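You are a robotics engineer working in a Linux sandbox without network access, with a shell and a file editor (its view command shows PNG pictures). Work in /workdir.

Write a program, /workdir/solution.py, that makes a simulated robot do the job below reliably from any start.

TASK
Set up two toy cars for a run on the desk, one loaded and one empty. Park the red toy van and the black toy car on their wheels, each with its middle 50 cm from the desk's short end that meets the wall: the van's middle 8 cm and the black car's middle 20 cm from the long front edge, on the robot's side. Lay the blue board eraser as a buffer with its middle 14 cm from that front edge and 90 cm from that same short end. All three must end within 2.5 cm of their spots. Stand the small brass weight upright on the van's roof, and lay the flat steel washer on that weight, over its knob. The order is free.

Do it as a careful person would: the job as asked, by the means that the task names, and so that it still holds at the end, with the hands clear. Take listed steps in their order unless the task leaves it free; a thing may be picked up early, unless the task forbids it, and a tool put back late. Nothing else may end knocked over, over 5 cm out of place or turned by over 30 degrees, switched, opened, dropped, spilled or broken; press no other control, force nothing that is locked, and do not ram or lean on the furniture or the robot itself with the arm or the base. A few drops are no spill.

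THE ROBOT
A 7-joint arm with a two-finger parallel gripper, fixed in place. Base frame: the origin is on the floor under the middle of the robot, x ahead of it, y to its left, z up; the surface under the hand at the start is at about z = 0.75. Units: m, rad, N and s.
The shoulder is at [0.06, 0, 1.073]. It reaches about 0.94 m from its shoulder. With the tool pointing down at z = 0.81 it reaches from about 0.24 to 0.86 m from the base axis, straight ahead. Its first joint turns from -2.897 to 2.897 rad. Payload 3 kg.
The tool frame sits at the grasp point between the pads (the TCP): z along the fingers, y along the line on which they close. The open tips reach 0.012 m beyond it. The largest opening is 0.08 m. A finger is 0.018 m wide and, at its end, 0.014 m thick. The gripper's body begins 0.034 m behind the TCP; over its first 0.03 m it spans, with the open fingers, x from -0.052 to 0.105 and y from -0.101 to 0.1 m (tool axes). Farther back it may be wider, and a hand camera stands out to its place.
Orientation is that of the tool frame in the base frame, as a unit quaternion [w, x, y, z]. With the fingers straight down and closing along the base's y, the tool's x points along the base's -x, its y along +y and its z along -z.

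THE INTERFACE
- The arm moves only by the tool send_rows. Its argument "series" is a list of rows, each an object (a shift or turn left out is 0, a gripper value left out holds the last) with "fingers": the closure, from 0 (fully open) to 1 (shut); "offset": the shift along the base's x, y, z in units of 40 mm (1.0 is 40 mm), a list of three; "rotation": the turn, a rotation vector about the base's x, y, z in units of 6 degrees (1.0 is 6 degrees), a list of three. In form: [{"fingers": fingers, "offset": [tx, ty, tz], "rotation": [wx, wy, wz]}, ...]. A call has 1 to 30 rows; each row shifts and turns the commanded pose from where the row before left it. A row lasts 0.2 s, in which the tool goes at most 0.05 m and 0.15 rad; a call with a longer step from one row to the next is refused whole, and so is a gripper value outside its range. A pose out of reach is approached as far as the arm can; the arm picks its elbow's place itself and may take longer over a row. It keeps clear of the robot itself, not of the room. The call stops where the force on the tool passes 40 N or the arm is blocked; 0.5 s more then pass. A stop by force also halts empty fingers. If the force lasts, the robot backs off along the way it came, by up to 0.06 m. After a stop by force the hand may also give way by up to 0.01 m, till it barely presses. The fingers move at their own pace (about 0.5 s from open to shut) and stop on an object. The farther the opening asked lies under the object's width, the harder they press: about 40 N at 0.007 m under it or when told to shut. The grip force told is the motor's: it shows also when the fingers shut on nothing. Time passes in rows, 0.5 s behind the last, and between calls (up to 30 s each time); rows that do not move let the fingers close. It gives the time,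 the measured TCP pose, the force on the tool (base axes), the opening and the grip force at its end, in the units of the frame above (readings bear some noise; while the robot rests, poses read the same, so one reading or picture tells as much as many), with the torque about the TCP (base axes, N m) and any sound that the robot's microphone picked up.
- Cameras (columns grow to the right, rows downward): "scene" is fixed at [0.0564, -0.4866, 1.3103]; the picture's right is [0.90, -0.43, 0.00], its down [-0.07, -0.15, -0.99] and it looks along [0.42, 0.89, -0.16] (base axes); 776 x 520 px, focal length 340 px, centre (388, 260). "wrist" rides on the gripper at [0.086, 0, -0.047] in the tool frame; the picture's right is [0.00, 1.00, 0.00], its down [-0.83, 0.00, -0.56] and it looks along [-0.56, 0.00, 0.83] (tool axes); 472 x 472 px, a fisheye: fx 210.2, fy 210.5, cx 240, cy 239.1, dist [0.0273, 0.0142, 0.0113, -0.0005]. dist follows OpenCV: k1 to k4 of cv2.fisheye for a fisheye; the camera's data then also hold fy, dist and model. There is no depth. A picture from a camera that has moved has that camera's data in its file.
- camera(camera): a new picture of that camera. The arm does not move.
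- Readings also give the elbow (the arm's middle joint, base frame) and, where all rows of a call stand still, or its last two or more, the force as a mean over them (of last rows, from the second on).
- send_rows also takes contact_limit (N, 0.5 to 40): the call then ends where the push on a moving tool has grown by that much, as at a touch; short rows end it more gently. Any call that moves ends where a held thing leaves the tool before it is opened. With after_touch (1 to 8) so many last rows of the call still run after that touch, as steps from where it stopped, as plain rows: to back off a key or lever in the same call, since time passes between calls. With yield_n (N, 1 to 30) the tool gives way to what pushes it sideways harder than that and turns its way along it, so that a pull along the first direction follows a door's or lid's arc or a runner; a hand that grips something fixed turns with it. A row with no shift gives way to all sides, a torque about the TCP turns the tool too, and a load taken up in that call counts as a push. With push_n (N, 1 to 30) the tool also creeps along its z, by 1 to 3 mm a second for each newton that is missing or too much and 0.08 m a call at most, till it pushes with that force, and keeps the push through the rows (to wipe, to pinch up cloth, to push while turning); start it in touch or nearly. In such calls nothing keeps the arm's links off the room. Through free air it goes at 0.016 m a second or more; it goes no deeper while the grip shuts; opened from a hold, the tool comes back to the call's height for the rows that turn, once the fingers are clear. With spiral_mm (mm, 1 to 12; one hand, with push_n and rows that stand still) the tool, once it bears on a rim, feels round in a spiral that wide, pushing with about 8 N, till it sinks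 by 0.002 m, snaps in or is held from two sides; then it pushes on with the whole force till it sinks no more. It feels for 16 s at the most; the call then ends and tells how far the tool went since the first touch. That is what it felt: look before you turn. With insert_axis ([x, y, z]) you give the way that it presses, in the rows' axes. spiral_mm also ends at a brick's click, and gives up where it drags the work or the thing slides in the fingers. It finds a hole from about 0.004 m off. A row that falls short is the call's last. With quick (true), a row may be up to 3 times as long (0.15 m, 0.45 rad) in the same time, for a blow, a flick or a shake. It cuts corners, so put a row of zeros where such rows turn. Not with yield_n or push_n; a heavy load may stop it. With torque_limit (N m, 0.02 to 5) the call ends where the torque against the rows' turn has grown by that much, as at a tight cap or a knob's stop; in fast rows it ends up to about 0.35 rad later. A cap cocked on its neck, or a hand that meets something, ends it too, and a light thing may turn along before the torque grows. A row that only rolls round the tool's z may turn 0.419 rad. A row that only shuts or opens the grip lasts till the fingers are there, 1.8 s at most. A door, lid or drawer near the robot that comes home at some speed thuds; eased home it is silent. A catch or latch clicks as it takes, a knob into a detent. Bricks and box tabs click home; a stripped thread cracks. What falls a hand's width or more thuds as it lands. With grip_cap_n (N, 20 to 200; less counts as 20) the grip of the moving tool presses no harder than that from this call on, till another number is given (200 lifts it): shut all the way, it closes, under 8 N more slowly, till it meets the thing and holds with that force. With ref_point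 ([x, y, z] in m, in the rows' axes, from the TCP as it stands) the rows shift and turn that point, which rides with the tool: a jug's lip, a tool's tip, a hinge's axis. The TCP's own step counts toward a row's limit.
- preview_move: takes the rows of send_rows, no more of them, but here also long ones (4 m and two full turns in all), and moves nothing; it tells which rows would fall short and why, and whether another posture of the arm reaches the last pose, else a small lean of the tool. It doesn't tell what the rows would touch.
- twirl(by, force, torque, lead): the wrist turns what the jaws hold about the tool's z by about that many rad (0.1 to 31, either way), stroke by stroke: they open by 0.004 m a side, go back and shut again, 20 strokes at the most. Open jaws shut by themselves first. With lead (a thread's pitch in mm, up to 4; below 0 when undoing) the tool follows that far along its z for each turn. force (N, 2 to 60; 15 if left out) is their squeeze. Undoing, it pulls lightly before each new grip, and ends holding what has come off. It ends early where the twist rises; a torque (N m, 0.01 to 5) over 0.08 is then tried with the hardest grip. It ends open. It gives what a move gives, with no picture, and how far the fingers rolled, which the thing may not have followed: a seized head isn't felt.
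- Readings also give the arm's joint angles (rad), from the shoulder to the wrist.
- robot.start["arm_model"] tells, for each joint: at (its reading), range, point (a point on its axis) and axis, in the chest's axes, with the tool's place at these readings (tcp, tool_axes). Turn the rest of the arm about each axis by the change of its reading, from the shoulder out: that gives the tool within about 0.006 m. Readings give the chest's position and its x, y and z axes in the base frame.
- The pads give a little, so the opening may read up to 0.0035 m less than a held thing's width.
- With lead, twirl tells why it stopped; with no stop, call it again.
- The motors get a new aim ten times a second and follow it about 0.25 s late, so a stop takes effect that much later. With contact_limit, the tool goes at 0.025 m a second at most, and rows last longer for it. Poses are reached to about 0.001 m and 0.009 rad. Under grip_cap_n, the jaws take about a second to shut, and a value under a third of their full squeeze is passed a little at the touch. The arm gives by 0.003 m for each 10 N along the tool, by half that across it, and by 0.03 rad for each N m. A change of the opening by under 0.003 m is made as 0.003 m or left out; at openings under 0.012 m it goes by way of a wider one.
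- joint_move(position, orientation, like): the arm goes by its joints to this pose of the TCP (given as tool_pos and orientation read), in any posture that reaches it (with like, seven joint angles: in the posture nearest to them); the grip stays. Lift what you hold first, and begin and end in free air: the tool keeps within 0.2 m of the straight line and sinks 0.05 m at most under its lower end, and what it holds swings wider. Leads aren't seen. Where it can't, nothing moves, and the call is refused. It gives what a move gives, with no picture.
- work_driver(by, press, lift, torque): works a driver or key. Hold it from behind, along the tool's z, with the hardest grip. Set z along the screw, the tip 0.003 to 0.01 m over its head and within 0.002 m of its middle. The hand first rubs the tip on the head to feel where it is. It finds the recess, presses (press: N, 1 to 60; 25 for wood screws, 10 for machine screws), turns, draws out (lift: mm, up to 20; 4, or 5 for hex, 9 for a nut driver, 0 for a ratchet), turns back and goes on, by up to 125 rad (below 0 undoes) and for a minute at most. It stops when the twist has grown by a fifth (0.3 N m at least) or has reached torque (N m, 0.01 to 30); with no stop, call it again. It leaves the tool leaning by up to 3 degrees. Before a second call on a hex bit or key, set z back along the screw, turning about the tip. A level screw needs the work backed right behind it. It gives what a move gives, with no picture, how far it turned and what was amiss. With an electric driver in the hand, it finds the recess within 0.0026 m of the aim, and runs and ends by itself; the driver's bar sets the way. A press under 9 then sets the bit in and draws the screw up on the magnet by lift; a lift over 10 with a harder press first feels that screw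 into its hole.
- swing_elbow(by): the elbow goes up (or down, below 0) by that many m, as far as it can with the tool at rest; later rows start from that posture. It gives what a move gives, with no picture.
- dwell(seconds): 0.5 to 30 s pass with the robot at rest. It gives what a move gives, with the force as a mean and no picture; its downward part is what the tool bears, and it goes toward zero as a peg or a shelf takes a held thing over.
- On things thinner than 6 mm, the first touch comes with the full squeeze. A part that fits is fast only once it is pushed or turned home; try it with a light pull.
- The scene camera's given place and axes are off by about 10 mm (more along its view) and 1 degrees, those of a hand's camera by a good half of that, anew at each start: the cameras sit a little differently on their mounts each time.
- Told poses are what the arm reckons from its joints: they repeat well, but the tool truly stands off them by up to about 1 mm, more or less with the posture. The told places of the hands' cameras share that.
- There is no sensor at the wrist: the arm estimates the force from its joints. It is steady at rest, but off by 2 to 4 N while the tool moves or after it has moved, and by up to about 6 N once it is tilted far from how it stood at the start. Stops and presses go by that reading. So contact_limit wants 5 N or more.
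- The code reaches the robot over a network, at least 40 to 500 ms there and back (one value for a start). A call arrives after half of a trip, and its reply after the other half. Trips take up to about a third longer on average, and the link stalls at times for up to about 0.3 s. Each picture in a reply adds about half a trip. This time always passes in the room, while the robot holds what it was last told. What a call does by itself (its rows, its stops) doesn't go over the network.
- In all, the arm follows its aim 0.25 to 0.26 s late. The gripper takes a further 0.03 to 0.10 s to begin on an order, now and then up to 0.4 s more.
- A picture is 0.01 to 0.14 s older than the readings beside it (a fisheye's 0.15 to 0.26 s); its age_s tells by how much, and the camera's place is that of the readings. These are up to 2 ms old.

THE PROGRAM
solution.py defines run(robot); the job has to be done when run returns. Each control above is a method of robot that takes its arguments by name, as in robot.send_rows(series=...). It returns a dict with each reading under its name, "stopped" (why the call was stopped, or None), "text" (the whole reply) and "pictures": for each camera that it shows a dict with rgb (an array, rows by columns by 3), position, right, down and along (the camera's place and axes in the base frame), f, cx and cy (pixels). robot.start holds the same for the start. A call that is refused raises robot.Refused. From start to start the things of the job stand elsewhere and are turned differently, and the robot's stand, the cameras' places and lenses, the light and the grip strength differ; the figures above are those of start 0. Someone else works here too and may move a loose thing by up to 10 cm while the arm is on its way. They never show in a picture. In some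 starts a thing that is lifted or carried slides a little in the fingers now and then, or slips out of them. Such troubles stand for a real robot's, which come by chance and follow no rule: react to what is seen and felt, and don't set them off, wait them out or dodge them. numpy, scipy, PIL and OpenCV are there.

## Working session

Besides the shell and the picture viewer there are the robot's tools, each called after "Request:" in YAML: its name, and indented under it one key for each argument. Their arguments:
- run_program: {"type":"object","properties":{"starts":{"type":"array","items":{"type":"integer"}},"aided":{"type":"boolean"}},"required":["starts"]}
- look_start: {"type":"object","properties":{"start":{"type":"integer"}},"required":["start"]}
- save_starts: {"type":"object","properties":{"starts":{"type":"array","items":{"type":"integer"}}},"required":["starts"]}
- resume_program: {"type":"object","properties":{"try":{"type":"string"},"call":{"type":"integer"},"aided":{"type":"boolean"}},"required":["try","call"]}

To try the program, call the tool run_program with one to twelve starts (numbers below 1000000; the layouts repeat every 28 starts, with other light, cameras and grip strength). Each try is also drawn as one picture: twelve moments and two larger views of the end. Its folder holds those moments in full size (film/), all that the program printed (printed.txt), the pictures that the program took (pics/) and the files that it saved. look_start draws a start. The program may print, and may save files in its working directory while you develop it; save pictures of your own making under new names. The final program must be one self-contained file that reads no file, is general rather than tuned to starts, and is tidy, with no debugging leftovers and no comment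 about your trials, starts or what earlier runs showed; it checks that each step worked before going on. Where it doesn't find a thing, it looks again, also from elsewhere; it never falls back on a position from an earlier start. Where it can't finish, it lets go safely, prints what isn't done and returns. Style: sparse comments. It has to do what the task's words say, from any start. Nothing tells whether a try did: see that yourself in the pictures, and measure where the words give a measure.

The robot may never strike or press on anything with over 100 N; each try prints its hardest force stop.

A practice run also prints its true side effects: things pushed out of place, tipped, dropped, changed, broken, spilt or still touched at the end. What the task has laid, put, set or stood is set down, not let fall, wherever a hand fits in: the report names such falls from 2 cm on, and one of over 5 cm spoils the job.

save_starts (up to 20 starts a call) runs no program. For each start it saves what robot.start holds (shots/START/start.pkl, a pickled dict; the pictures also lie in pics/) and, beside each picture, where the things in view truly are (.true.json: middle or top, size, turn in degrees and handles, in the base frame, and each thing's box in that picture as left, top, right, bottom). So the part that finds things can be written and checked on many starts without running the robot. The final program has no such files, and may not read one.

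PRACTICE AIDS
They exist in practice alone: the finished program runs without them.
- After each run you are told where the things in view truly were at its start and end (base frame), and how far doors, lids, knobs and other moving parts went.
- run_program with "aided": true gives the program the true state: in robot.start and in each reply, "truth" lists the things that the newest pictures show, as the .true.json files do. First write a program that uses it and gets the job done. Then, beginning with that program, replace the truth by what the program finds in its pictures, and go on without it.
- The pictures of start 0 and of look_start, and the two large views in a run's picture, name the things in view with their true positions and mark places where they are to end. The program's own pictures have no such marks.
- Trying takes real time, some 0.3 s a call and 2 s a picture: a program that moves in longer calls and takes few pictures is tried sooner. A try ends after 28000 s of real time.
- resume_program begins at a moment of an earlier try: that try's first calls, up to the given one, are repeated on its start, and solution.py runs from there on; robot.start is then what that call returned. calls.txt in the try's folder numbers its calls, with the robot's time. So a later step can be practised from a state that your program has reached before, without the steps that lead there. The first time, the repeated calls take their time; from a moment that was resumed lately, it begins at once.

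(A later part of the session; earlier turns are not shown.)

Request:
run_program:
  starts: [40563,40650,40708,40737,40041,40099,40157,40215,40273,40360,40418,40505]

```text
start 40563: the program ran to its end; ended at 642 s after 305 calls; force stops 0; side effects: none; picture: runs/042_start40563/film.png
truly, at the start (base frame, m): red toy van middle [0.605, 0.247, 0.764], turned 45.0 degrees; oak desk middle [0.717, 0.384, 0.375], turned 45.0 degrees; black toy car middle [0.757, 0.353, 0.762], turned -17.0 degrees; board eraser middle [0.38, 0.405, 0.764], turned 45.0 degrees; washer middle [0.648, 0.049, 0.751], turned 32.0 degrees; soft measuring tape middle [0.776, -0.062, 0.757], its own corners [[0.75, -0.083, 0.751], [0.978, -0.266, 0.75], [0.991, -0.257, 0.75], [0.75, -0.083, 0.767]], 57% lying open; portable drive middle [0.671, 0.335, 0.761], turned 124.0 degrees
truly, at the end (base frame, m): red toy van middle [0.214, 0.466, 0.764], turned -45.0 degrees; oak desk middle [0.717, 0.384, 0.375], turned 45.0 degrees; black toy car middle [0.307, 0.552, 0.762], turned -85.0 degrees; board eraser middle [0.539, 0.224, 0.764], turned 45.0 degrees; twenty gram weight middle [0.206, 0.476, 0.782], turned 142.0 degrees; washer middle [0.205, 0.477, 0.785], turned 51.0 degrees; microphone head middle [0.504, 0.511, 0.87], turned to -0.0 degrees (shut 0.0, open 35.0); kit leaflet middle [0.407, 0.633, 0.751], its own corners [[0.418, 0.543, 0.75], [0.496, 0.614, 0.751], [0.397, 0.724, 0.75], [0.319, 0.653, 0.75]], 100% lying open; desk microphone middle [0.504, 0.511, 0.8], turned 45.0 degrees; phone home key middle [0.398, 0.751, 0.761], slid to -0.0 (shut 0.0, open 0.002); open bead bag middle [0.265, 0.853, 0.759]; top right desk drawer middle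 [0.437, 0.444, 0.614], slid to 0.0 (shut 0.0, open 0.4); pen middle [0.453, 0.781, 0.765], turned 48.0 degrees; top left desk drawer middle [0.13, 0.751, 0.614], slid to 0.0 (shut 0.0, open 0.4)
truly, parts that move: microphone head turns from 0 (shut) to 35 (open) degrees: -0 at the start, -0 to -0 on the way, -0 at the end; top left desk drawer slides from 0 (shut) to 400 (open) mm: 0 at the start, 0 to 0 on the way, 0 at the end; phone home key slides from 0 (shut) to 2 (open) mm: -0 at the start, -0 to -0 on the way, -0 at the end; monitor screen turns from 0 (shut) to 15 (open) degrees: -0 at the start, -0 to -0 on the way, -0 at the end; top right desk drawer slides from 0 (shut) to 400 (open) mm: 0 at the start, 0 to 0 on the way, 0 at the end; red van rear left wheel turns from 0 (shut) to 360 (open) degrees: 0 at the start, -0.1 to 2.8 on the way, 2.8 at the end; microphone mute key slides from 0 (shut) to 2 (open) mm: -0 at the start, -0 to -0 on the way, -0 at the end; monitor power key slides from 0 (shut) to 2 (open) mm: -0 at the start, -0 to -0 on the way, -0 at the end
black car: it slipped from the fingers
black car: it slipped from the fingers
brass weight: it slipped from the fingers
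washer: it slipped from the fingers
Done.

start 40650: the program did not end by itself; ended at 65 s after 43 calls; force stops 0; side effects: none; picture: runs/042_start40650/film.png
truly, at the start (base frame, m): red toy van middle [0.53, 0.113, 0.764], turned 45.0 degrees; oak desk middle [0.752, 0.349, 0.375], turned 45.0 degrees; black toy car middle [0.792, 0.318, 0.762], turned -17.0 degrees; board eraser middle [0.431, 0.361, 0.764], turned 45.0 degrees; twenty gram weight middle [0.517, 0.313, 0.758], turned -86.0 degrees; washer middle [0.501, 0.233, 0.751], turned -120.0 degrees; portable drive middle [0.707, 0.3, 0.761], turned 124.0 degrees; soft measuring tape middle [0.811, -0.097, 0.757], its own corners [[0.785, -0.118, 0.751], [1.014, -0.302, 0.75], [1.026, -0.292, 0.75], [0.785, -0.118, 0.767]], 57% lying open
truly, at the end (base frame, m): red toy van middle [0.53, 0.113, 0.764], turned 45.0 degrees; oak desk middle [0.752, 0.349, 0.375], turned 45.0 degrees; black toy car middle [0.792, 0.318, 0.762], turned -17.0 degrees; board eraser middle [0.431, 0.361, 0.764], turned 45.0 degrees; twenty gram weight middle [0.517, 0.313, 0.758], turned -86.0 degrees; washer middle [0.501, 0.233, 0.751], turned -120.0 degrees; microphone mute key middle [0.54, 0.476, 0.925], slid to -0.0 (shut 0.0, open 0.002); microphone head middle [0.54, 0.476, 0.87], turned to -0.0 degrees (shut 0.0, open 35.0); blue toy car middle [0.649, 0.384, 0.762], turned -56.0 degrees; portable drive middle [0.707, 0.3, 0.761], turned 124.0 degrees; desk microphone middle [0.54, 0.476, 0.8], turned 45.0 degrees; white bottle cap middle [0.654, 0.513, 0.76], turned 45.0 degrees; black car front left wheel middle [0.817, 0.321, 0.756], turned to 0.0 degrees (shut 0.0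, open 360.0); microphone cord middle [0.617, 0.61, 0.781]; thread bobbin middle [0.8, 0.517, 0.759], turned 45.0 degrees; paper scrap middle [0.663, 0.592, 0.751], its own corners [[0.644, 0.561, 0.751], [0.698, 0.586, 0.751], [0.681, 0.622, 0.751], [0.627, 0.597, 0.75]], 100% lying open
truly, parts that move: microphone head turns from 0 (shut) to 35 (open) degrees: -0 at the start, -0 to -0 on the way, -0 at the end; top left desk drawer slides from 0 (shut) to 400 (open) mm: 0 at the start, 0 to 0 on the way, 0 at the end; phone home key slides from 0 (shut) to 2 (open) mm: -0 at the start, -0 to -0 on the way, -0 at the end; monitor screen turns from 0 (shut) to 15 (open) degrees: -0 at the start, -0 to -0 on the way, -0 at the end; top right desk drawer slides from 0 (shut) to 400 (open) mm: 0 at the start, 0 to 0 on the way, 0 at the end; red van front left wheel turns from 0 (shut) to 360 (open) degrees: 0 at the start, 0 to 0 on the way, 0 at the end; red van rear left wheel turns from 0 (shut) to 360 (open) degrees: 0 at the start, 0 to 0 on the way, 0 at the end; microphone mute key slides from 0 (shut) to 2 (open) mm: -0 at the start, -0 to -0 on the way, -0 at the end

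start 40708: the program ran to its end; ended at 532 s after 228 calls; force stops 0; side effects: none; picture: runs/042_start40708/film.png
truly, at the start (base frame, m): red toy van middle [0.587, 0.16, 0.764], turned 45.0 degrees; oak desk middle [0.752, 0.349, 0.375], turned 45.0 degrees; black toy car middle [0.792, 0.318, 0.762], turned -17.0 degrees; board eraser middle [0.355, 0.317, 0.764], turned 45.0 degrees; twenty gram weight middle [0.501, 0.329, 0.758], turned 62.0 degrees; washer middle [0.55, 0.078, 0.751], turned -76.0 degrees; microphone mute key middle [0.54, 0.476, 0.925], slid to -0.0 (shut 0.0, open 0.002); microphone head middle [0.54, 0.476, 0.87], turned to -0.0 degrees (shut 0.0, open 35.0); desk microphone middle [0.54, 0.476, 0.8], turned 45.0 degrees; kit leaflet middle [0.443, 0.598, 0.751], its own corners [[0.453, 0.508, 0.75], [0.531, 0.578, 0.751], [0.432, 0.688, 0.75], [0.354, 0.618, 0.75]], 100% lying open
truly, at the end (base frame, m): red toy van middle [0.248, 0.433, 0.764], turned -45.0 degrees; oak desk middle [0.752, 0.349, 0.375], turned 45.0 degrees; black toy car middle [0.334, 0.517, 0.762], turned -45.0 degrees; board eraser middle [0.573, 0.191, 0.764], turned 45.0 degrees; twenty gram weight middle [0.238, 0.441, 0.782], turned 62.0 degrees; washer middle [0.237, 0.441, 0.785], turned -77.0 degrees; black car front right wheel middle [0.344, 0.493, 0.756], turned to -1.7 degrees (shut 0.0, open 360.0); microphone mute key middle [0.54, 0.476, 0.925], slid to -0.0 (shut 0.0, open 0.002); microphone head middle [0.54, 0.476, 0.87], turned to -0.0 degrees (shut 0.0, open 35.0); kit leaflet middle [0.443, 0.598, 0.751], its own corners [[0.453, 0.508, 0.75], [0.531, 0.578, 0.751], [0.432, 0.688, 0.75], [0.354,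 0.618, 0.75]], 100% lying open; desk microphone middle [0.54, 0.476, 0.8], turned 45.0 degrees; phone home key middle [0.433, 0.716, 0.761], slid to -0.0 (shut 0.0, open 0.002); open bead bag middle [0.3, 0.818, 0.759]; top right desk drawer middle [0.472, 0.408, 0.614], slid to 0.0 (shut 0.0, open 0.4); pen middle [0.489, 0.746, 0.765], turned 48.0 degrees
truly, parts that move: microphone mute key slides from 0 (shut) to 2 (open) mm: -0 at the start, -0 to -0 on the way, -0 at the end; microphone head turns from 0 (shut) to 35 (open) degrees: -0 at the start, -0 to -0 on the way, -0 at the end; top right desk drawer slides from 0 (shut) to 400 (open) mm: 0 at the start, 0 to 0 on the way, 0 at the end; top left desk drawer slides from 0 (shut) to 400 (open) mm: 0 at the start, 0 to 0 on the way, 0 at the end; phone home key slides from 0 (shut) to 2 (open) mm: -0 at the start, -0 to -0 on the way, -0 at the end; monitor screen turns from 0 (shut) to 15 (open) degrees: -0 at the start, -0 to -0 on the way, -0 at the end; red van rear left wheel turns from 0 (shut) to 360 (open) degrees: 0 at the start, -8.4 to 0 on the way, -8.4 at the end; red van front left wheel turns from 0 (shut) to 360 (open) degrees: 0 at the start, -5.5 to 0 on the way, -5.5 at the end
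Done.

start 40737: the program ran to its end; ended at 502 s after 233 calls; force stops 0; side effects: none; picture: runs/042_start40737/film.png
truly, at the start (base frame, m): red toy van middle [0.49, 0.112, 0.764], turned 45.0 degrees; oak desk middle [0.681, 0.349, 0.375], turned 45.0 degrees; black toy car middle [0.721, 0.318, 0.762], turned -17.0 degrees; board eraser middle [0.417, 0.195, 0.764], turned 45.0 degrees; twenty gram weight middle [0.257, 0.351, 0.758], turned -38.0 degrees; washer middle [0.604, 0.018, 0.751], turned 5.0 degrees; microphone head middle [0.469, 0.476, 0.87], turned to -0.0 degrees (shut 0.0, open 35.0); desk microphone middle [0.469, 0.476, 0.8], turned 45.0 degrees; blue toy car middle [0.578, 0.384, 0.762], turned -56.0 degrees; kit leaflet middle [0.372, 0.598, 0.751], its own corners [[0.383, 0.508, 0.75], [0.461, 0.578, 0.751], [0.362, 0.688, 0.75], [0.284, 0.618, 0.75]], 100% lying open; white bottle cap middle [0.583, 0.513, 0.76], turned 45.0 degrees; portable drive middle [0.636, 0.3, 0.761], turned 124.0 degrees; top right desk drawer middle [0.402, 0.408, 0.614], slid to 0.0 (shut 0.0, open 0.4); microphone cord middle [0.547, 0.61, 0.781]; paper scrap middle [0.592, 0.592, 0.751], its own corners [[0.573, 0.561, 0.751], [0.628, 0.586, 0.751], [0.611, 0.622, 0.751], [0.556, 0.597, 0.75]], 100% lying open; phone home key middle [0.362, 0.716, 0.761], slid to -0.0 (shut 0.0, open 0.002)
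truly, at the end (base frame, m): red toy van middle [0.176, 0.433, 0.764], turned -45.0 degrees; oak desk middle [0.681, 0.349, 0.375], turned 45.0 degrees; black toy car middle [0.262, 0.517, 0.762], turned -45.0 degrees; board eraser middle [0.501, 0.191, 0.764], turned 45.0 degrees; twenty gram weight middle [0.167, 0.443, 0.782], turned -35.0 degrees; washer middle [0.168, 0.442, 0.785], turned 30.0 degrees; black car front right wheel middle [0.272, 0.493, 0.756], turned to -0.8 degrees (shut 0.0, open 360.0); microphone head middle [0.469, 0.476, 0.87], turned to -0.0 degrees (shut 0.0, open 35.0); kit leaflet middle [0.372, 0.598, 0.751], its own corners [[0.383, 0.508, 0.75], [0.461, 0.578, 0.751], [0.362, 0.688, 0.75], [0.284, 0.618, 0.75]], 100% lying open; desk microphone middle [0.469, 0.476, 0.8], turned 45.0 degrees; phone home key middle [0.362, 0.716, 0.761], slid to -0.0 (shut 0.0, open 0.002); open bead bag middle [0.229, 0.818, 0.759]; top right desk drawer middle [0.402, 0.408, 0.614], slid to 0.0 (shut 0.0, open 0.4); pen middle [0.418, 0.746, 0.765], turned 48.0 degrees
truly, parts that move: microphone head turns from 0 (shut) to 35 (open) degrees: -0 at the start, -0 to -0 on the way, -0 at the end; top right desk drawer slides from 0 (shut) to 400 (open) mm: 0 at the start, 0 to 0 on the way, 0 at the end; phone home key slides from 0 (shut) to 2 (open) mm: -0 at the start, -0 to -0 on the way, -0 at the end; top left desk drawer slides from 0 (shut) to 400 (open) mm: 0 at the start, 0 to 0 on the way, 0 at the end; monitor screen turns from 0 (shut) to 15 (open) degrees: -0 at the start, -0 to -0 on the way, -0 at the end; red van front left wheel turns from 0 (shut) to 360 (open) degrees: 0 at the start, -27.2 to 0 on the way, -27.2 at the end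; red van rear left wheel turns from 0 (shut) to 360 (open) degrees: 0 at the start, -27.3 to 0 on the way, -27.3 at the end; microphone mute key slides from 0 (shut) to 2 (open) mm: -0 at the start, -0 to -0 on the way, -0 at the end
brass weight: the brass weight has moved
Done.

start 40041: the program ran to its end; ended at 597 s after 236 calls; force stops 0; side effects: none; picture: runs/042_start40041/film.png
truly, at the start (base frame, m): red toy van middle [0.559, 0.163, 0.764], turned 45.0 degrees; oak desk middle [0.787, 0.384, 0.375], turned 45.0 degrees; black toy car middle [0.827, 0.353, 0.762], turned -17.0 degrees; board eraser middle [0.39, 0.348, 0.764], turned 45.0 degrees; twenty gram weight middle [0.585, 0.378, 0.758], turned -83.0 degrees; washer middle [0.58, 0.106, 0.751], turned -51.0 degrees
truly, at the end (base frame, m): red toy van middle [0.285, 0.465, 0.764], turned -46.0 degrees; oak desk middle [0.787, 0.384, 0.375], turned 45.0 degrees; black toy car middle [0.372, 0.55, 0.762], turned -47.0 degrees; board eraser middle [0.611, 0.224, 0.764], turned 45.0 degrees; twenty gram weight middle [0.277, 0.472, 0.782], turned -84.0 degrees; washer middle [0.276, 0.473, 0.785], turned -53.0 degrees; black car front right wheel middle [0.38, 0.526, 0.756], turned to -14.7 degrees (shut 0.0, open 360.0); microphone head middle [0.575, 0.511, 0.87], turned to -0.0 degrees (shut 0.0, open 35.0); kit leaflet middle [0.478, 0.633, 0.751], its own corners [[0.489, 0.543, 0.75], [0.567, 0.614, 0.751], [0.468, 0.724, 0.75], [0.39, 0.653, 0.75]], 100% lying open; desk microphone middle [0.575, 0.511, 0.8], turned 45.0 degrees; phone home key middle [0.468, 0.751, 0.761], slid to -0.0 (shut 0.0, open 0.002); open bead bag middle [0.335,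 0.853, 0.759]; top right desk drawer middle [0.508, 0.444, 0.614], slid to 0.0 (shut 0.0, open 0.4); pen middle [0.524, 0.781, 0.765], turned 48.0 degrees
truly, parts that move: microphone mute key slides from 0 (shut) to 2 (open) mm: -0 at the start, -0 to -0 on the way, -0 at the end; microphone head turns from 0 (shut) to 35 (open) degrees: -0 at the start, -0 to -0 on the way, -0 at the end; top left desk drawer slides from 0 (shut) to 400 (open) mm: 0 at the start, 0 to 0 on the way, 0 at the end; phone home key slides from 0 (shut) to 2 (open) mm: -0 at the start, -0 to -0 on the way, -0 at the end; monitor screen turns from 0 (shut) to 15 (open) degrees: -0 at the start, -0 to -0 on the way, -0 at the end; top right desk drawer slides from 0 (shut) to 400 (open) mm: 0 at the start, 0 to 0 on the way, 0 at the end; red van front left wheel turns from 0 (shut) to 360 (open) degrees: 0 at the start, -3 to 0 on the way, -2.4 at the end; red van rear left wheel turns from 0 (shut) to 360 (open) degrees: 0 at the start, -3.7 to 0 on the way, -3.7 at the end
Done.

start 40099: the program ran to its end; ended at 494 s after 233 calls; force stops 0; side effects: none; picture: runs/042_start40099/film.png
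truly, at the start (base frame, m): red toy van middle [0.556, 0.085, 0.764], turned 45.0 degrees; oak desk middle [0.752, 0.278, 0.375], turned 45.0 degrees; black toy car middle [0.792, 0.247, 0.762], turned -17.0 degrees; board eraser middle [0.512, 0.163, 0.764], turned 45.0 degrees; twenty gram weight middle [0.481, 0.085, 0.758], turned -55.0 degrees; washer middle [0.663, -0.049, 0.751], turned 169.0 degrees; portable drive middle [0.706, 0.229, 0.761], turned 124.0 degrees; microphone mute key middle [0.54, 0.405, 0.925], slid to -0.0 (shut 0.0, open 0.002); microphone head middle [0.54, 0.405, 0.87], turned to -0.0 degrees (shut 0.0, open 35.0); blue toy car middle [0.649, 0.314, 0.762], turned -56.0 degrees; soft measuring tape middle [0.811, -0.168, 0.757], its own corners [[0.785, -0.189, 0.751], [1.014, -0.372, 0.75], [1.026, -0.362, 0.75], [0.785, -0.189, 0.767]], 57% lying open
truly, at the end (base frame, m): red toy van middle [0.247, 0.363, 0.764], turned -45.0 degrees; oak desk middle [0.752, 0.278, 0.375], turned 45.0 degrees; black toy car middle [0.333, 0.445, 0.762], turned -45.0 degrees; board eraser middle [0.573, 0.119, 0.764], turned 45.0 degrees; twenty gram weight middle [0.238, 0.371, 0.782], turned -54.0 degrees; washer middle [0.238, 0.37, 0.785], turned 170.0 degrees; microphone head middle [0.54, 0.405, 0.87], turned to -0.0 degrees (shut 0.0, open 35.0); kit leaflet middle [0.443, 0.528, 0.751], its own corners [[0.453, 0.437, 0.75], [0.531, 0.508, 0.751], [0.432, 0.618, 0.75], [0.354, 0.547, 0.75]], 100% lying open; desk microphone middle [0.54, 0.405, 0.8], turned 45.0 degrees; open bead bag middle [0.3, 0.747, 0.759]; pen middle [0.489, 0.675, 0.765], turned 48.0 degrees; top right desk drawer middle [0.472, 0.338, 0.614], slid to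 0.0 (shut 0.0, open 0.4); top left desk drawer middle [0.165, 0.645, 0.614], slid to 0.0 (shut 0.0, open 0.4)
truly, parts that move: microphone mute key slides from 0 (shut) to 2 (open) mm: -0 at the start, -0 to -0 on the way, -0 at the end; microphone head turns from 0 (shut) to 35 (open) degrees: -0 at the start, -0 to -0 on the way, -0 at the end; top left desk drawer slides from 0 (shut) to 400 (open) mm: 0 at the start, 0 to 0 on the way, 0 at the end; phone home key slides from 0 (shut) to 2 (open) mm: -0 at the start, -0 to -0 on the way, -0 at the end; monitor screen turns from 0 (shut) to 15 (open) degrees: -0 at the start, -0 to -0 on the way, -0 at the end; top right desk drawer slides from 0 (shut) to 400 (open) mm: 0 at the start, 0 to 0 on the way, 0 at the end; red van front left wheel turns from 0 (shut) to 360 (open) degrees: 0 at the start, -19.7 to 4.1 on the way, -19.7 at the end; red van rear left wheel turns from 0 (shut) to 360 (open) degrees: 0 at the start, -22.4 to 1.5 on the way, -22.4 at the end
Done.

start 40157: the program ran to its end; ended at 555 s after 247 calls; force stops 0; side effects: none; picture: runs/042_start40157/film.png
truly, at the start (base frame, m): red toy van middle [0.643, 0.223, 0.764], turned 45.0 degrees; oak desk middle [0.752, 0.349, 0.375], turned 45.0 degrees; black toy car middle [0.792, 0.318, 0.762], turned -17.0 degrees; board eraser middle [0.383, 0.423, 0.764], turned 45.0 degrees; twenty gram weight middle [0.523, 0.393, 0.758], turned -150.0 degrees; washer middle [0.647, 0.005, 0.751], turned -27.0 degrees; microphone mute key middle [0.54, 0.476, 0.925], slid to -0.0 (shut 0.0, open 0.002); kit leaflet middle [0.443, 0.598, 0.751], its own corners [[0.453, 0.508, 0.75], [0.531, 0.578, 0.751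], [0.432, 0.688, 0.75], [0.354, 0.618, 0.75]], 100% lying open; microphone head middle [0.54, 0.476, 0.87], turned to -0.0 degrees (shut 0.0, open 35.0)
truly, at the end (base frame, m): red toy van middle [0.249, 0.43, 0.764], turned -46.0 degrees; oak desk middle [0.752, 0.349, 0.375], turned 45.0 degrees; black toy car middle [0.334, 0.515, 0.762], turned -46.0 degrees; board eraser middle [0.574, 0.189, 0.764], turned 45.0 degrees; twenty gram weight middle [0.239, 0.438, 0.782], turned -150.0 degrees; washer middle [0.238, 0.438, 0.785], turned -27.0 degrees; microphone mute key middle [0.54, 0.476, 0.925], slid to -0.0 (shut 0.0, open 0.002); microphone head middle [0.54, 0.476, 0.87], turned to -0.0 degrees (shut 0.0, open 35.0); kit leaflet middle [0.443, 0.598, 0.751], its own corners [[0.453, 0.508, 0.75], [0.531, 0.578, 0.751], [0.432, 0.688, 0.75], [0.354, 0.618, 0.75]], 100% lying open; desk microphone middle [0.54, 0.476, 0.8], turned 45.0 degrees; phone home key middle [0.433, 0.716, 0.761], slid to -0.0 (shut 0.0, open 0.002); open bead bag middle [0.3, 0.818, 0.759]; top right desk drawer middle [0.472, 0.408, 0.614], slid to 0.0 (shut 0.0, open 0.4); pen middle [0.489, 0.746, 0.765], turned 48.0 degrees
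truly, parts that move: microphone mute key slides from 0 (shut) to 2 (open) mm: -0 at the start, -0 to -0 on the way, -0 at the end; microphone head turns from 0 (shut) to 35 (open) degrees: -0 at the start, -0 to -0 on the way, -0 at the end; top left desk drawer slides from 0 (shut) to 400 (open) mm: 0 at the start, 0 to 0 on the way, 0 at the end; phone home key slides from 0 (shut) to 2 (open) mm: -0 at the start, -0 to -0 on the way, -0 at the end; monitor screen turns from 0 (shut) to 15 (open) degrees: -0 at the start, -0 to -0 on the way, -0 at the end; top right desk drawer slides from 0 (shut) to 400 (open) mm: 0 at the start, 0 to 0 on the way, 0 at the end; red van rear left wheel turns from 0 (shut) to 360 (open) degrees: 0 at the start, -10.6 to 0 on the way, -8.5 at the end; monitor power key slides from 0 (shut) to 2 (open) mm: -0 at the start, -0 to -0 on the way, -0 at the end
brass weight: the brass weight has moved
Done.

start 40215: the program ran to its end; ended at 626 s after 311 calls; force stops 0; side effects: none; picture: runs/042_start40215/film.png
truly, at the start (base frame, m): red toy van middle [0.541, 0.091, 0.764], turned 45.0 degrees; oak desk middle [0.717, 0.313, 0.375], turned 45.0 degrees; black toy car middle [0.757, 0.283, 0.762], turned -17.0 degrees; board eraser middle [0.373, 0.215, 0.764], turned 45.0 degrees; twenty gram weight middle [0.441, 0.29, 0.758], turned -151.0 degrees; washer middle [0.566, 0.027, 0.751], turned 159.0 degrees; microphone mute key middle [0.504, 0.44, 0.925], slid to -0.0 (shut 0.0, open 0.002); microphone head middle [0.504, 0.44, 0.87], turned to -0.0 degrees (shut 0.0, open 35.0); kit leaflet middle [0.407, 0.563, 0.751], its own corners [[0.418, 0.473, 0.75], [0.496, 0.543, 0.751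], [0.397, 0.653, 0.75], [0.319, 0.583, 0.75]], 100% lying open; desk microphone middle [0.504, 0.44, 0.8], turned 45.0 degrees
truly, at the end (base frame, m): red toy van middle [0.214, 0.396, 0.764], turned -45.0 degrees; oak desk middle [0.717, 0.313, 0.375], turned 45.0 degrees; black toy car middle [0.3, 0.481, 0.762], turned -45.0 degrees; board eraser middle [0.54, 0.154, 0.764], turned 45.0 degrees; twenty gram weight middle [0.205, 0.404, 0.782], turned -151.0 degrees; washer middle [0.204, 0.404, 0.785], turned 164.0 degrees; black car front right wheel middle [0.309, 0.457, 0.756], turned to 214.2 degrees (shut 0.0, open 360.0); microphone head middle [0.504, 0.44, 0.87], turned to -0.0 degrees (shut 0.0, open 35.0); kit leaflet middle [0.407, 0.563, 0.751], its own corners [[0.418, 0.473, 0.75], [0.496, 0.543, 0.751], [0.397, 0.653, 0.75], [0.319, 0.583, 0.75]], 100% lying open; desk microphone middle [0.504, 0.44, 0.8], turned 45.0 degrees; phone home key middle [0.398, 0.68, 0.761], slid to -0.0 (shut 0.0, open 0.002); open bead bag middle [0.265, 0.782, 0.759]; top right desk drawer middle [0.437, 0.373, 0.614], slid to 0.0 (shut 0.0, open 0.4); pen middle [0.453, 0.711, 0.765], turned 48.0 degrees
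truly, parts that move: microphone mute key slides from 0 (shut) to 2 (open) mm: -0 at the start, -0 to -0 on the way, -0 at the end; microphone head turns from 0 (shut) to 35 (open) degrees: -0 at the start, -0 to -0 on the way, -0 at the end; top left desk drawer slides from 0 (shut) to 400 (open) mm: 0 at the start, 0 to 0 on the way, 0 at the end; phone home key slides from 0 (shut) to 2 (open) mm: -0 at the start, -0 to -0 on the way, -0 at the end; monitor screen turns from 0 (shut) to 15 (open) degrees: -0 at the start, -0 to -0 on the way, -0 at the end; top right desk drawer slides from 0 (shut) to 400 (open) mm: 0 at the start, 0 to 0 on the way, 0 at the end; red van rear left wheel turns from 0 (shut) to 360 (open) degrees: 0 at the start, -1.5 to 0.3 on the way, 0.3 at the end; red van front left wheel turns from 0 (shut) to 360 (open) degrees: 0 at the start, -1.1 to 0.7 on the way, 0.7 at the end
black car: it slipped from the fingers
washer: it slipped from the fingers
washer: it slipped from the fingers
Done.

start 40273: the program ran to its end; ended at 599 s after 280 calls; force stops 0; side effects: none; picture: runs/042_start40273/film.png
truly, at the start (base frame, m): red toy van middle [0.569, 0.17, 0.764], turned 45.0 degrees; oak desk middle [0.787, 0.384, 0.375], turned 45.0 degrees; black toy car middle [0.827, 0.354, 0.762], turned -17.0 degrees; board eraser middle [0.484, 0.351, 0.764], turned 45.0 degrees; twenty gram weight middle [0.409, 0.361, 0.758], turned 116.0 degrees; washer middle [0.497, 0.243, 0.751], turned 117.0 degrees; soft measuring tape middle [0.847, -0.062, 0.757], its own corners [[0.821, -0.083, 0.751], [1.049, -0.266, 0.75], [1.062, -0.256, 0.75], [0.82, -0.083, 0.767]], 57% lying open
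truly, at the end (base frame, m): red toy van middle [0.283, 0.467, 0.764], turned -45.0 degrees; oak desk middle [0.787, 0.384, 0.375], turned 45.0 degrees; black toy car middle [0.367, 0.549, 0.762], turned -45.0 degrees; board eraser middle [0.608, 0.225, 0.764], turned -135.0 degrees; twenty gram weight middle [0.273, 0.475, 0.782], turned 115.0 degrees; washer middle [0.272, 0.475, 0.785], turned 118.0 degrees; microphone mute key middle [0.575, 0.511, 0.925], slid to -0.0 (shut 0.0, open 0.002); microphone head middle [0.575, 0.511, 0.87], turned to -0.0 degrees (shut 0.0, open 35.0); kit leaflet middle [0.478, 0.634, 0.751], its own corners [[0.489, 0.543, 0.75], [0.567, 0.614, 0.751], [0.467, 0.724, 0.75], [0.389, 0.653, 0.75]], 100% lying open; desk microphone middle [0.575, 0.511, 0.8], turned 45.0 degrees; open bead bag middle [0.335, 0.853, 0.759]; top right desk drawer middle [0.508, 0.444, 0.614], slid to 0.0 (shut 0.0, open 0.4); pen middle [0.524, 0.781, 0.765], turned 48.0 degrees
truly, parts that move: microphone mute key slides from 0 (shut) to 2 (open) mm: -0 at the start, -0 to -0 on the way, -0 at the end; microphone head turns from 0 (shut) to 35 (open) degrees: -0 at the start, -0 to -0 on the way, -0 at the end; top left desk drawer slides from 0 (shut) to 400 (open) mm: 0 at the start, 0 to 0 on the way, 0 at the end; phone home key slides from 0 (shut) to 2 (open) mm: -0 at the start, -0 to -0 on the way, -0 at the end; top right desk drawer slides from 0 (shut) to 400 (open) mm: 0 at the start, 0 to 0 on the way, 0 at the end; blue car rear right wheel turns from 0 (shut) to 360 (open) degrees: 2.1 at the start, 2.1 to 2.4 on the way, 2.4 at the end; red van front left wheel turns from 0 (shut) to 360 (open) degrees: 0 at the start, -0.7 to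 1.2 on the way, 1.2 at the end; red van rear left wheel turns from 0 (shut) to 360 (open) degrees: 0 at the start, -1.8 to 0 on the way, -0.1 at the end
red van: the eraser has moved
Done.

start 40360: the program ran to its end; ended at 683 s after 305 calls; force stops 0; side effects: none; picture: runs/042_start40360/film.png
truly, at the start (base frame, m): red toy van middle [0.656, 0.235, 0.764], turned 45.0 degrees; oak desk middle [0.787, 0.384, 0.375], turned 45.0 degrees; black toy car middle [0.827, 0.353, 0.762], turned -17.0 degrees; board eraser middle [0.455, 0.317, 0.764], turned 45.0 degrees; twenty gram weight middle [0.61, 0.426, 0.758], turned 77.0 degrees; washer middle [0.574, 0.141, 0.751], turned 51.0 degrees; soft measuring tape middle [0.847, -0.062, 0.757], its own corners [[0.821, -0.083, 0.751], [1.049, -0.266, 0.75], [1.062, -0.257, 0.75], [0.82, -0.083, 0.767]], 57% lying open
truly, at the end (base frame, m): red toy van middle [0.284, 0.467, 0.764], turned -45.0 degrees; oak desk middle [0.787, 0.384, 0.375], turned 45.0 degrees; black toy car middle [0.371, 0.551, 0.762], turned -45.0 degrees; board eraser middle [0.61, 0.224, 0.764], turned 45.0 degrees; twenty gram weight middle [0.276, 0.475, 0.782], turned 145.0 degrees; washer middle [0.275, 0.475, 0.785], turned 66.0 degrees; black car front right wheel middle [0.381, 0.527, 0.756], turned to -2.9 degrees (shut 0.0, open 360.0); microphone mute key middle [0.575, 0.511, 0.925], slid to -0.0 (shut 0.0, open 0.002); microphone head middle [0.575, 0.511, 0.87], turned to -0.0 degrees (shut 0.0, open 35.0); kit leaflet middle [0.478, 0.633, 0.751], its own corners [[0.489, 0.543, 0.75], [0.567, 0.614, 0.751], [0.468, 0.724, 0.75], [0.39, 0.653, 0.75]], 100% lying open; desk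 microphone middle [0.575, 0.511, 0.8], turned 45.0 degrees; phone home key middle [0.468, 0.751, 0.761], slid to -0.0 (shut 0.0, open 0.002); open bead bag middle [0.335, 0.853, 0.759]; top right desk drawer middle [0.508, 0.444, 0.614], slid to 0.0 (shut 0.0, open 0.4); pen middle [0.524, 0.781, 0.765], turned 48.0 degrees
truly, parts that move: microphone mute key slides from 0 (shut) to 2 (open) mm: -0 at the start, -0 to -0 on the way, -0 at the end; microphone head turns from 0 (shut) to 35 (open) degrees: -0 at the start, -0 to -0 on the way, -0 at the end; top left desk drawer slides from 0 (shut) to 400 (open) mm: 0 at the start, 0 to 0 on the way, 0 at the end; phone home key slides from 0 (shut) to 2 (open) mm: -0 at the start, -0 to -0 on the way, -0 at the end; monitor screen turns from 0 (shut) to 15 (open) degrees: -0 at the start, -0 to -0 on the way, -0 at the end; top right desk drawer slides from 0 (shut) to 400 (open) mm: 0 at the start, 0 to 0 on the way, 0 at the end; red van rear left wheel turns from 0 (shut) to 360 (open) degrees: 0 at the start, -7.8 to 0 on the way, -7.8 at the end; red van front left wheel turns from 0 (shut) to 360 (open) degrees: 0 at the start, -6 to 0 on the way, -6 at the end
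brass weight: it slipped from the fingers
washer: it slipped from the fingers
Done.

start 40418: the program ran to its end; ended at 533 s after 251 calls; force stops 0; side effects: none; picture: runs/042_start40418/film.png
truly, at the start (base frame, m): red toy van middle [0.633, 0.224, 0.764], turned 45.0 degrees; oak desk middle [0.752, 0.349, 0.375], turned 45.0 degrees; black toy car middle [0.792, 0.318, 0.762], turned -17.0 degrees; board eraser middle [0.387, 0.421, 0.764], turned 45.0 degrees; twenty gram weight middle [0.402, 0.368, 0.758], turned 74.0 degrees; washer middle [0.724, -0.115, 0.751], turned 107.0 degrees; microphone mute key middle [0.54, 0.476, 0.925], slid to -0.0 (shut 0.0, open 0.002); microphone head middle [0.54, 0.476, 0.87], turned to -0.0 degrees (shut 0.0, open 35.0); desk microphone middle [0.54, 0.476, 0.8], turned 45.0 degrees; kit leaflet middle [0.443, 0.598, 0.751], its own corners [[0.453, 0.508, 0.75], [0.531, 0.578, 0.751], [0.432, 0.688, 0.75], [0.354, 0.618, 0.75]], 100% lying open; blue toy car middle [0.649, 0.384, 0.762], turned -56.0 degrees; white bottle cap middle [0.654, 0.513, 0.76], turned 45.0 degrees; microphone cord middle [0.617, 0.61, 0.781]; portable drive middle [0.706, 0.3, 0.761], turned 124.0 degrees; top right desk drawer middle [0.472, 0.408, 0.614], slid to 0.0 (shut 0.0, open 0.4); paper scrap middle [0.663, 0.592, 0.751], its own corners [[0.644, 0.561, 0.751], [0.698, 0.586, 0.751], [0.681, 0.623, 0.751], [0.627, 0.597, 0.75]], 100% lying open
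truly, at the end (base frame, m): red toy van middle [0.25, 0.431, 0.764], turned -45.0 degrees; oak desk middle [0.752, 0.349, 0.375], turned 45.0 degrees; black toy car middle [0.335, 0.516, 0.762], turned -45.0 degrees; board eraser middle [0.575, 0.19, 0.764], turned 45.0 degrees; twenty gram weight middle [0.242, 0.44, 0.782], turned 73.0 degrees; washer middle [0.241, 0.441, 0.785], turned 122.0 degrees; microphone head middle [0.54, 0.476, 0.87], turned to -0.0 degrees (shut 0.0, open 35.0); kit leaflet middle [0.443, 0.598, 0.751], its own corners [[0.453, 0.508, 0.75], [0.531, 0.578, 0.751], [0.432, 0.688, 0.75], [0.354, 0.618, 0.75]], 100% lying open; desk microphone middle [0.54, 0.476, 0.8], turned 45.0 degrees; phone home key middle [0.433, 0.716, 0.761], slid to -0.0 (shut 0.0, open 0.002); open bead bag middle [0.3, 0.818, 0.759]; top right desk drawer middle [0.472, 0.408, 0.614], slid to 0.0 (shut 0.0, open 0.4); pen middle [0.489, 0.746, 0.765], turned 48.0 degrees
truly, parts that move: microphone mute key slides from 0 (shut) to 2 (open) mm: -0 at the start, -0 to -0 on the way, -0 at the end; microphone head turns from 0 (shut) to 35 (open) degrees: -0 at the start, -0 to -0 on the way, -0 at the end; top right desk drawer slides from 0 (shut) to 400 (open) mm: 0 at the start, 0 to 0 on the way, 0 at the end; phone home key slides from 0 (shut) to 2 (open) mm: -0 at the start, -0 to -0 on the way, -0 at the end; top left desk drawer slides from 0 (shut) to 400 (open) mm: 0 at the start, 0 to 0 on the way, 0 at the end; monitor screen turns from 0 (shut) to 15 (open) degrees: -0 at the start, -0 to -0 on the way, -0 at the end; red van rear left wheel turns from 0 (shut) to 360 (open) degrees: 0 at the start, -5.6 to 0 on the way, -5.6 at the end; red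 van front left wheel turns from 0 (shut) to 360 (open) degrees: 0 at the start, -4.6 to 0 on the way, -4.6 at the end
eraser: the eraser has moved
Done.

start 40505: the program ran to its end; ended at 635 s after 263 calls; force stops 0; side effects: none; picture: runs/042_start40505/film.png
truly, at the start (base frame, m): red toy van middle [0.593, 0.251, 0.764], turned 45.0 degrees; oak desk middle [0.717, 0.384, 0.375], turned 45.0 degrees; black toy car middle [0.757, 0.353, 0.762], turned -17.0 degrees; board eraser middle [0.35, 0.289, 0.764], turned 45.0 degrees; twenty gram weight middle [0.45, 0.298, 0.758], turned -34.0 degrees; washer middle [0.598, 0.044, 0.751], turned -23.0 degrees; microphone head middle [0.504, 0.511, 0.87], turned to -0.0 degrees (shut 0.0, open 35.0); kit leaflet middle [0.407, 0.633, 0.751], its own corners [[0.418, 0.543, 0.75], [0.496, 0.614, 0.751], [0.397, 0.724, 0.75], [0.319, 0.653, 0.75]], 100% lying open; desk microphone middle [0.504, 0.511, 0.8], turned 45.0 degrees
truly, at the end (base frame, m): red toy van middle [0.214, 0.467, 0.764], turned -46.0 degrees; oak desk middle [0.717, 0.384, 0.375], turned 45.0 degrees; black toy car middle [0.3, 0.552, 0.762], turned -45.0 degrees; board eraser middle [0.541, 0.224, 0.764], turned 44.0 degrees; twenty gram weight middle [0.205, 0.474, 0.782], turned -35.0 degrees; washer middle [0.206, 0.475, 0.785], turned -14.0 degrees; microphone head middle [0.504, 0.511, 0.87], turned to -0.0 degrees (shut 0.0, open 35.0); kit leaflet middle [0.407, 0.633, 0.751], its own corners [[0.418, 0.543, 0.75], [0.496, 0.614, 0.751], [0.397, 0.724, 0.75], [0.319, 0.653, 0.75]], 100% lying open; desk microphone middle [0.504, 0.511, 0.8], turned 45.0 degrees; phone home key middle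 [0.398, 0.751, 0.761], slid to -0.0 (shut 0.0, open 0.002); open bead bag middle [0.265, 0.853, 0.759]; top right desk drawer middle [0.437, 0.444, 0.614], slid to 0.0 (shut 0.0, open 0.4); pen middle [0.453, 0.781, 0.765], turned 48.0 degrees
truly, parts that move: microphone head turns from 0 (shut) to 35 (open) degrees: -0 at the start, -0 to -0 on the way, -0 at the end; top left desk drawer slides from 0 (shut) to 400 (open) mm: 0 at the start, 0 to 0 on the way, 0 at the end; microphone mute key slides from 0 (shut) to 2 (open) mm: -0 at the start, -0 to -0 on the way, -0 at the end; phone home key slides from 0 (shut) to 2 (open) mm: -0 at the start, -0 to -0 on the way, -0 at the end; monitor screen turns from 0 (shut) to 15 (open) degrees: -0 at the start, -0 to -0 on the way, -0 at the end; top right desk drawer slides from 0 (shut) to 400 (open) mm: 0 at the start, 0 to 0 on the way, 0 at the end; red van rear left wheel turns from 0 (shut) to 360 (open) degrees: 0 at the start, -1.9 to 14.6 on the way, -1.9 at the end; red van front left wheel turns from 0 (shut) to 360 (open) degrees: 0 at the start, -0.2 to 16.2 on the way, -0.2 at the end
washer: the fingers did not get the washer
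Done.
```

```bash
cd /workdir/runs/042_start40650 && ls -la . pics | head -80; echo; cat printed.txt; echo; cut -c1-200 calls.txt | tail -15; ls -la --time-style=full-iso /workdir/runs | grep 042_; free -m; dmesg 2>/dev/null | tail -5; df -h /workdir /tmp
```

```text
.:
total 1532
drwxr-xr-x   4 agent agent    4096 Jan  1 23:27 .
drwxr-xr-x 124 agent agent    4096 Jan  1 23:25 ..
-rw-r--r--   1 agent agent     815 Jan  1  1970 calls.txt
drwxr-xr-x   2 agent agent    4096 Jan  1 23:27 film
-rw-r--r--   1 agent agent 1475454 Jan  1  1970 film.png
drwxr-xr-x   2 agent agent    4096 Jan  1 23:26 pics
-rw-r--r--   1 agent agent       0 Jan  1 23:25 printed.txt
-rw-r--r--   1 agent agent   68606 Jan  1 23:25 solution.py

pics:
total 4708
drwxr-xr-x 2 agent agent   4096 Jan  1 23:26 .
drwxr-xr-x 4 agent agent   4096 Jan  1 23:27 ..
-rw-r--r-- 1 agent agent    194 Jan  1  1970 000_scene.json
-rw-r--r-- 1 agent agent 542295 Jan  1  1970 000_scene.png
-rw-r--r-- 1 agent agent    271 Jan  1  1970 000_wrist.json
-rw-r--r-- 1 agent agent 313055 Jan  1  1970 000_wrist.png
-rw-r--r-- 1 agent agent    277 Jan  1  1970 005_wrist.json
-rw-r--r-- 1 agent agent 288503 Jan  1  1970 005_wrist.png
-rw-r--r-- 1 agent agent    278 Jan  1  1970 010_wrist.json
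-rw-r--r-- 1 agent agent 279275 Jan  1  1970 010_wrist.png
-rw-r--r-- 1 agent agent    273 Jan  1  1970 013_wrist.json
-rw-r--r-- 1 agent agent 295969 Jan  1  1970 013_wrist.png
-rw-r--r-- 1 agent agent    273 Jan  1  1970 017_wrist.json
-rw-r--r-- 1 agent agent 291045 Jan  1  1970 017_wrist.png
-rw-r--r-- 1 agent agent    277 Jan  1  1970 022_wrist.json
-rw-r--r-- 1 agent agent 299437 Jan  1  1970 022_wrist.png
-rw-r--r-- 1 agent agent    274 Jan  1  1970 026_wrist.json
-rw-r--r-- 1 agent agent 293096 Jan  1  1970 026_wrist.png
-rw-r--r-- 1 agent agent    275 Jan  1  1970 029_wrist.json
-rw-r--r-- 1 agent agent 302383 Jan  1  1970 029_wrist.png
-rw-r--r-- 1 agent agent    271 Jan  1  1970 033_wrist.json
-rw-r--r-- 1 agent agent 300687 Jan  1  1970 033_wrist.png
-rw-r--r-- 1 agent agent    274 Jan  1  1970 037_wrist.json
-rw-r--r-- 1 agent agent 300000 Jan  1  1970 037_wrist.png
-rw-r--r-- 1 agent agent    275 Jan  1  1970 040_wrist.json
-rw-r--r-- 1 agent agent 302289 Jan  1  1970 040_wrist.png
-rw-r--r-- 1 agent agent    279 Jan  1  1970 044_wrist.json
-rw-r--r-- 1 agent agent 299057 Jan  1  1970 044_wrist.png
-rw-r--r-- 1 agent agent    274 Jan  1  1970 049_wrist.json
-rw-r--r-- 1 agent agent 301199 Jan  1  1970 049_wrist.png
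-rw-r--r-- 1 agent agent    278 Jan  1  1970 052_wrist.json
-rw-r--r-- 1 agent agent 305249 Jan  1  1970 052_wrist.png


29 47.1 s send_rows
30 47.3 s camera
31 48.4 s send_rows
32 50.5 s send_rows
33 50.6 s camera
34 51.8 s send_rows
35 56.1 s send_rows
36 56.2 s camera
37 57.4 s send_rows
38 59.8 s send_rows
39 61.1 s swing_elbow
40 61.3 s camera
41 62.4 s send_rows
42 64.3 s send_rows
43 64.5 s camera
drwxr-xr-x   4 agent agent 4096 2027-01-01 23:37:47.415239567 +0000 042_start40041
drwxr-xr-x   4 agent agent 4096 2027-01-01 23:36:54.879237351 +0000 042_start40099
drwxr-xr-x   4 agent agent 4096 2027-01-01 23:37:24.271680798 +0000 042_start40157
drwxr-xr-x   4 agent agent 4096 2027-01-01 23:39:05.563242863 +0000 042_start40215
drwxr-xr-x   4 agent agent 4096 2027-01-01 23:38:06.863240387 +0000 042_start40273
drwxr-xr-x   4 agent agent 4096 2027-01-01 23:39:31.651243963 +0000 042_start40360
drwxr-xr-x   4 agent agent 4096 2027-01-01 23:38:14.815240722 +0000 042_start40418
drwxr-xr-x   4 agent agent 4096 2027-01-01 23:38:28.275241290 +0000 042_start40505
drwxr-xr-x   4 agent agent 4096 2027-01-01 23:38:25.527241174 +0000 042_start40563
drwxr-xr-x   4 agent agent 4096 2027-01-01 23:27:33.871213688 +0000 042_start40650
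drwxr-xr-x   4 agent agent 4096 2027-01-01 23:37:11.539238053 +0000 042_start40708
drwxr-xr-x   4 agent agent 4096 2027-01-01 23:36:54.891237351 +0000 042_start40737
               total        used        free      shared  buff/cache   available
Mem:            3984         374        3548          13         294        3610
Swap:              0           0           0
Filesystem      Size  Used Avail Use% Mounted on
/dev/vda        252G  8.6G   73G  11% /
/dev/vda        252G  8.6G   73G  11% /
```

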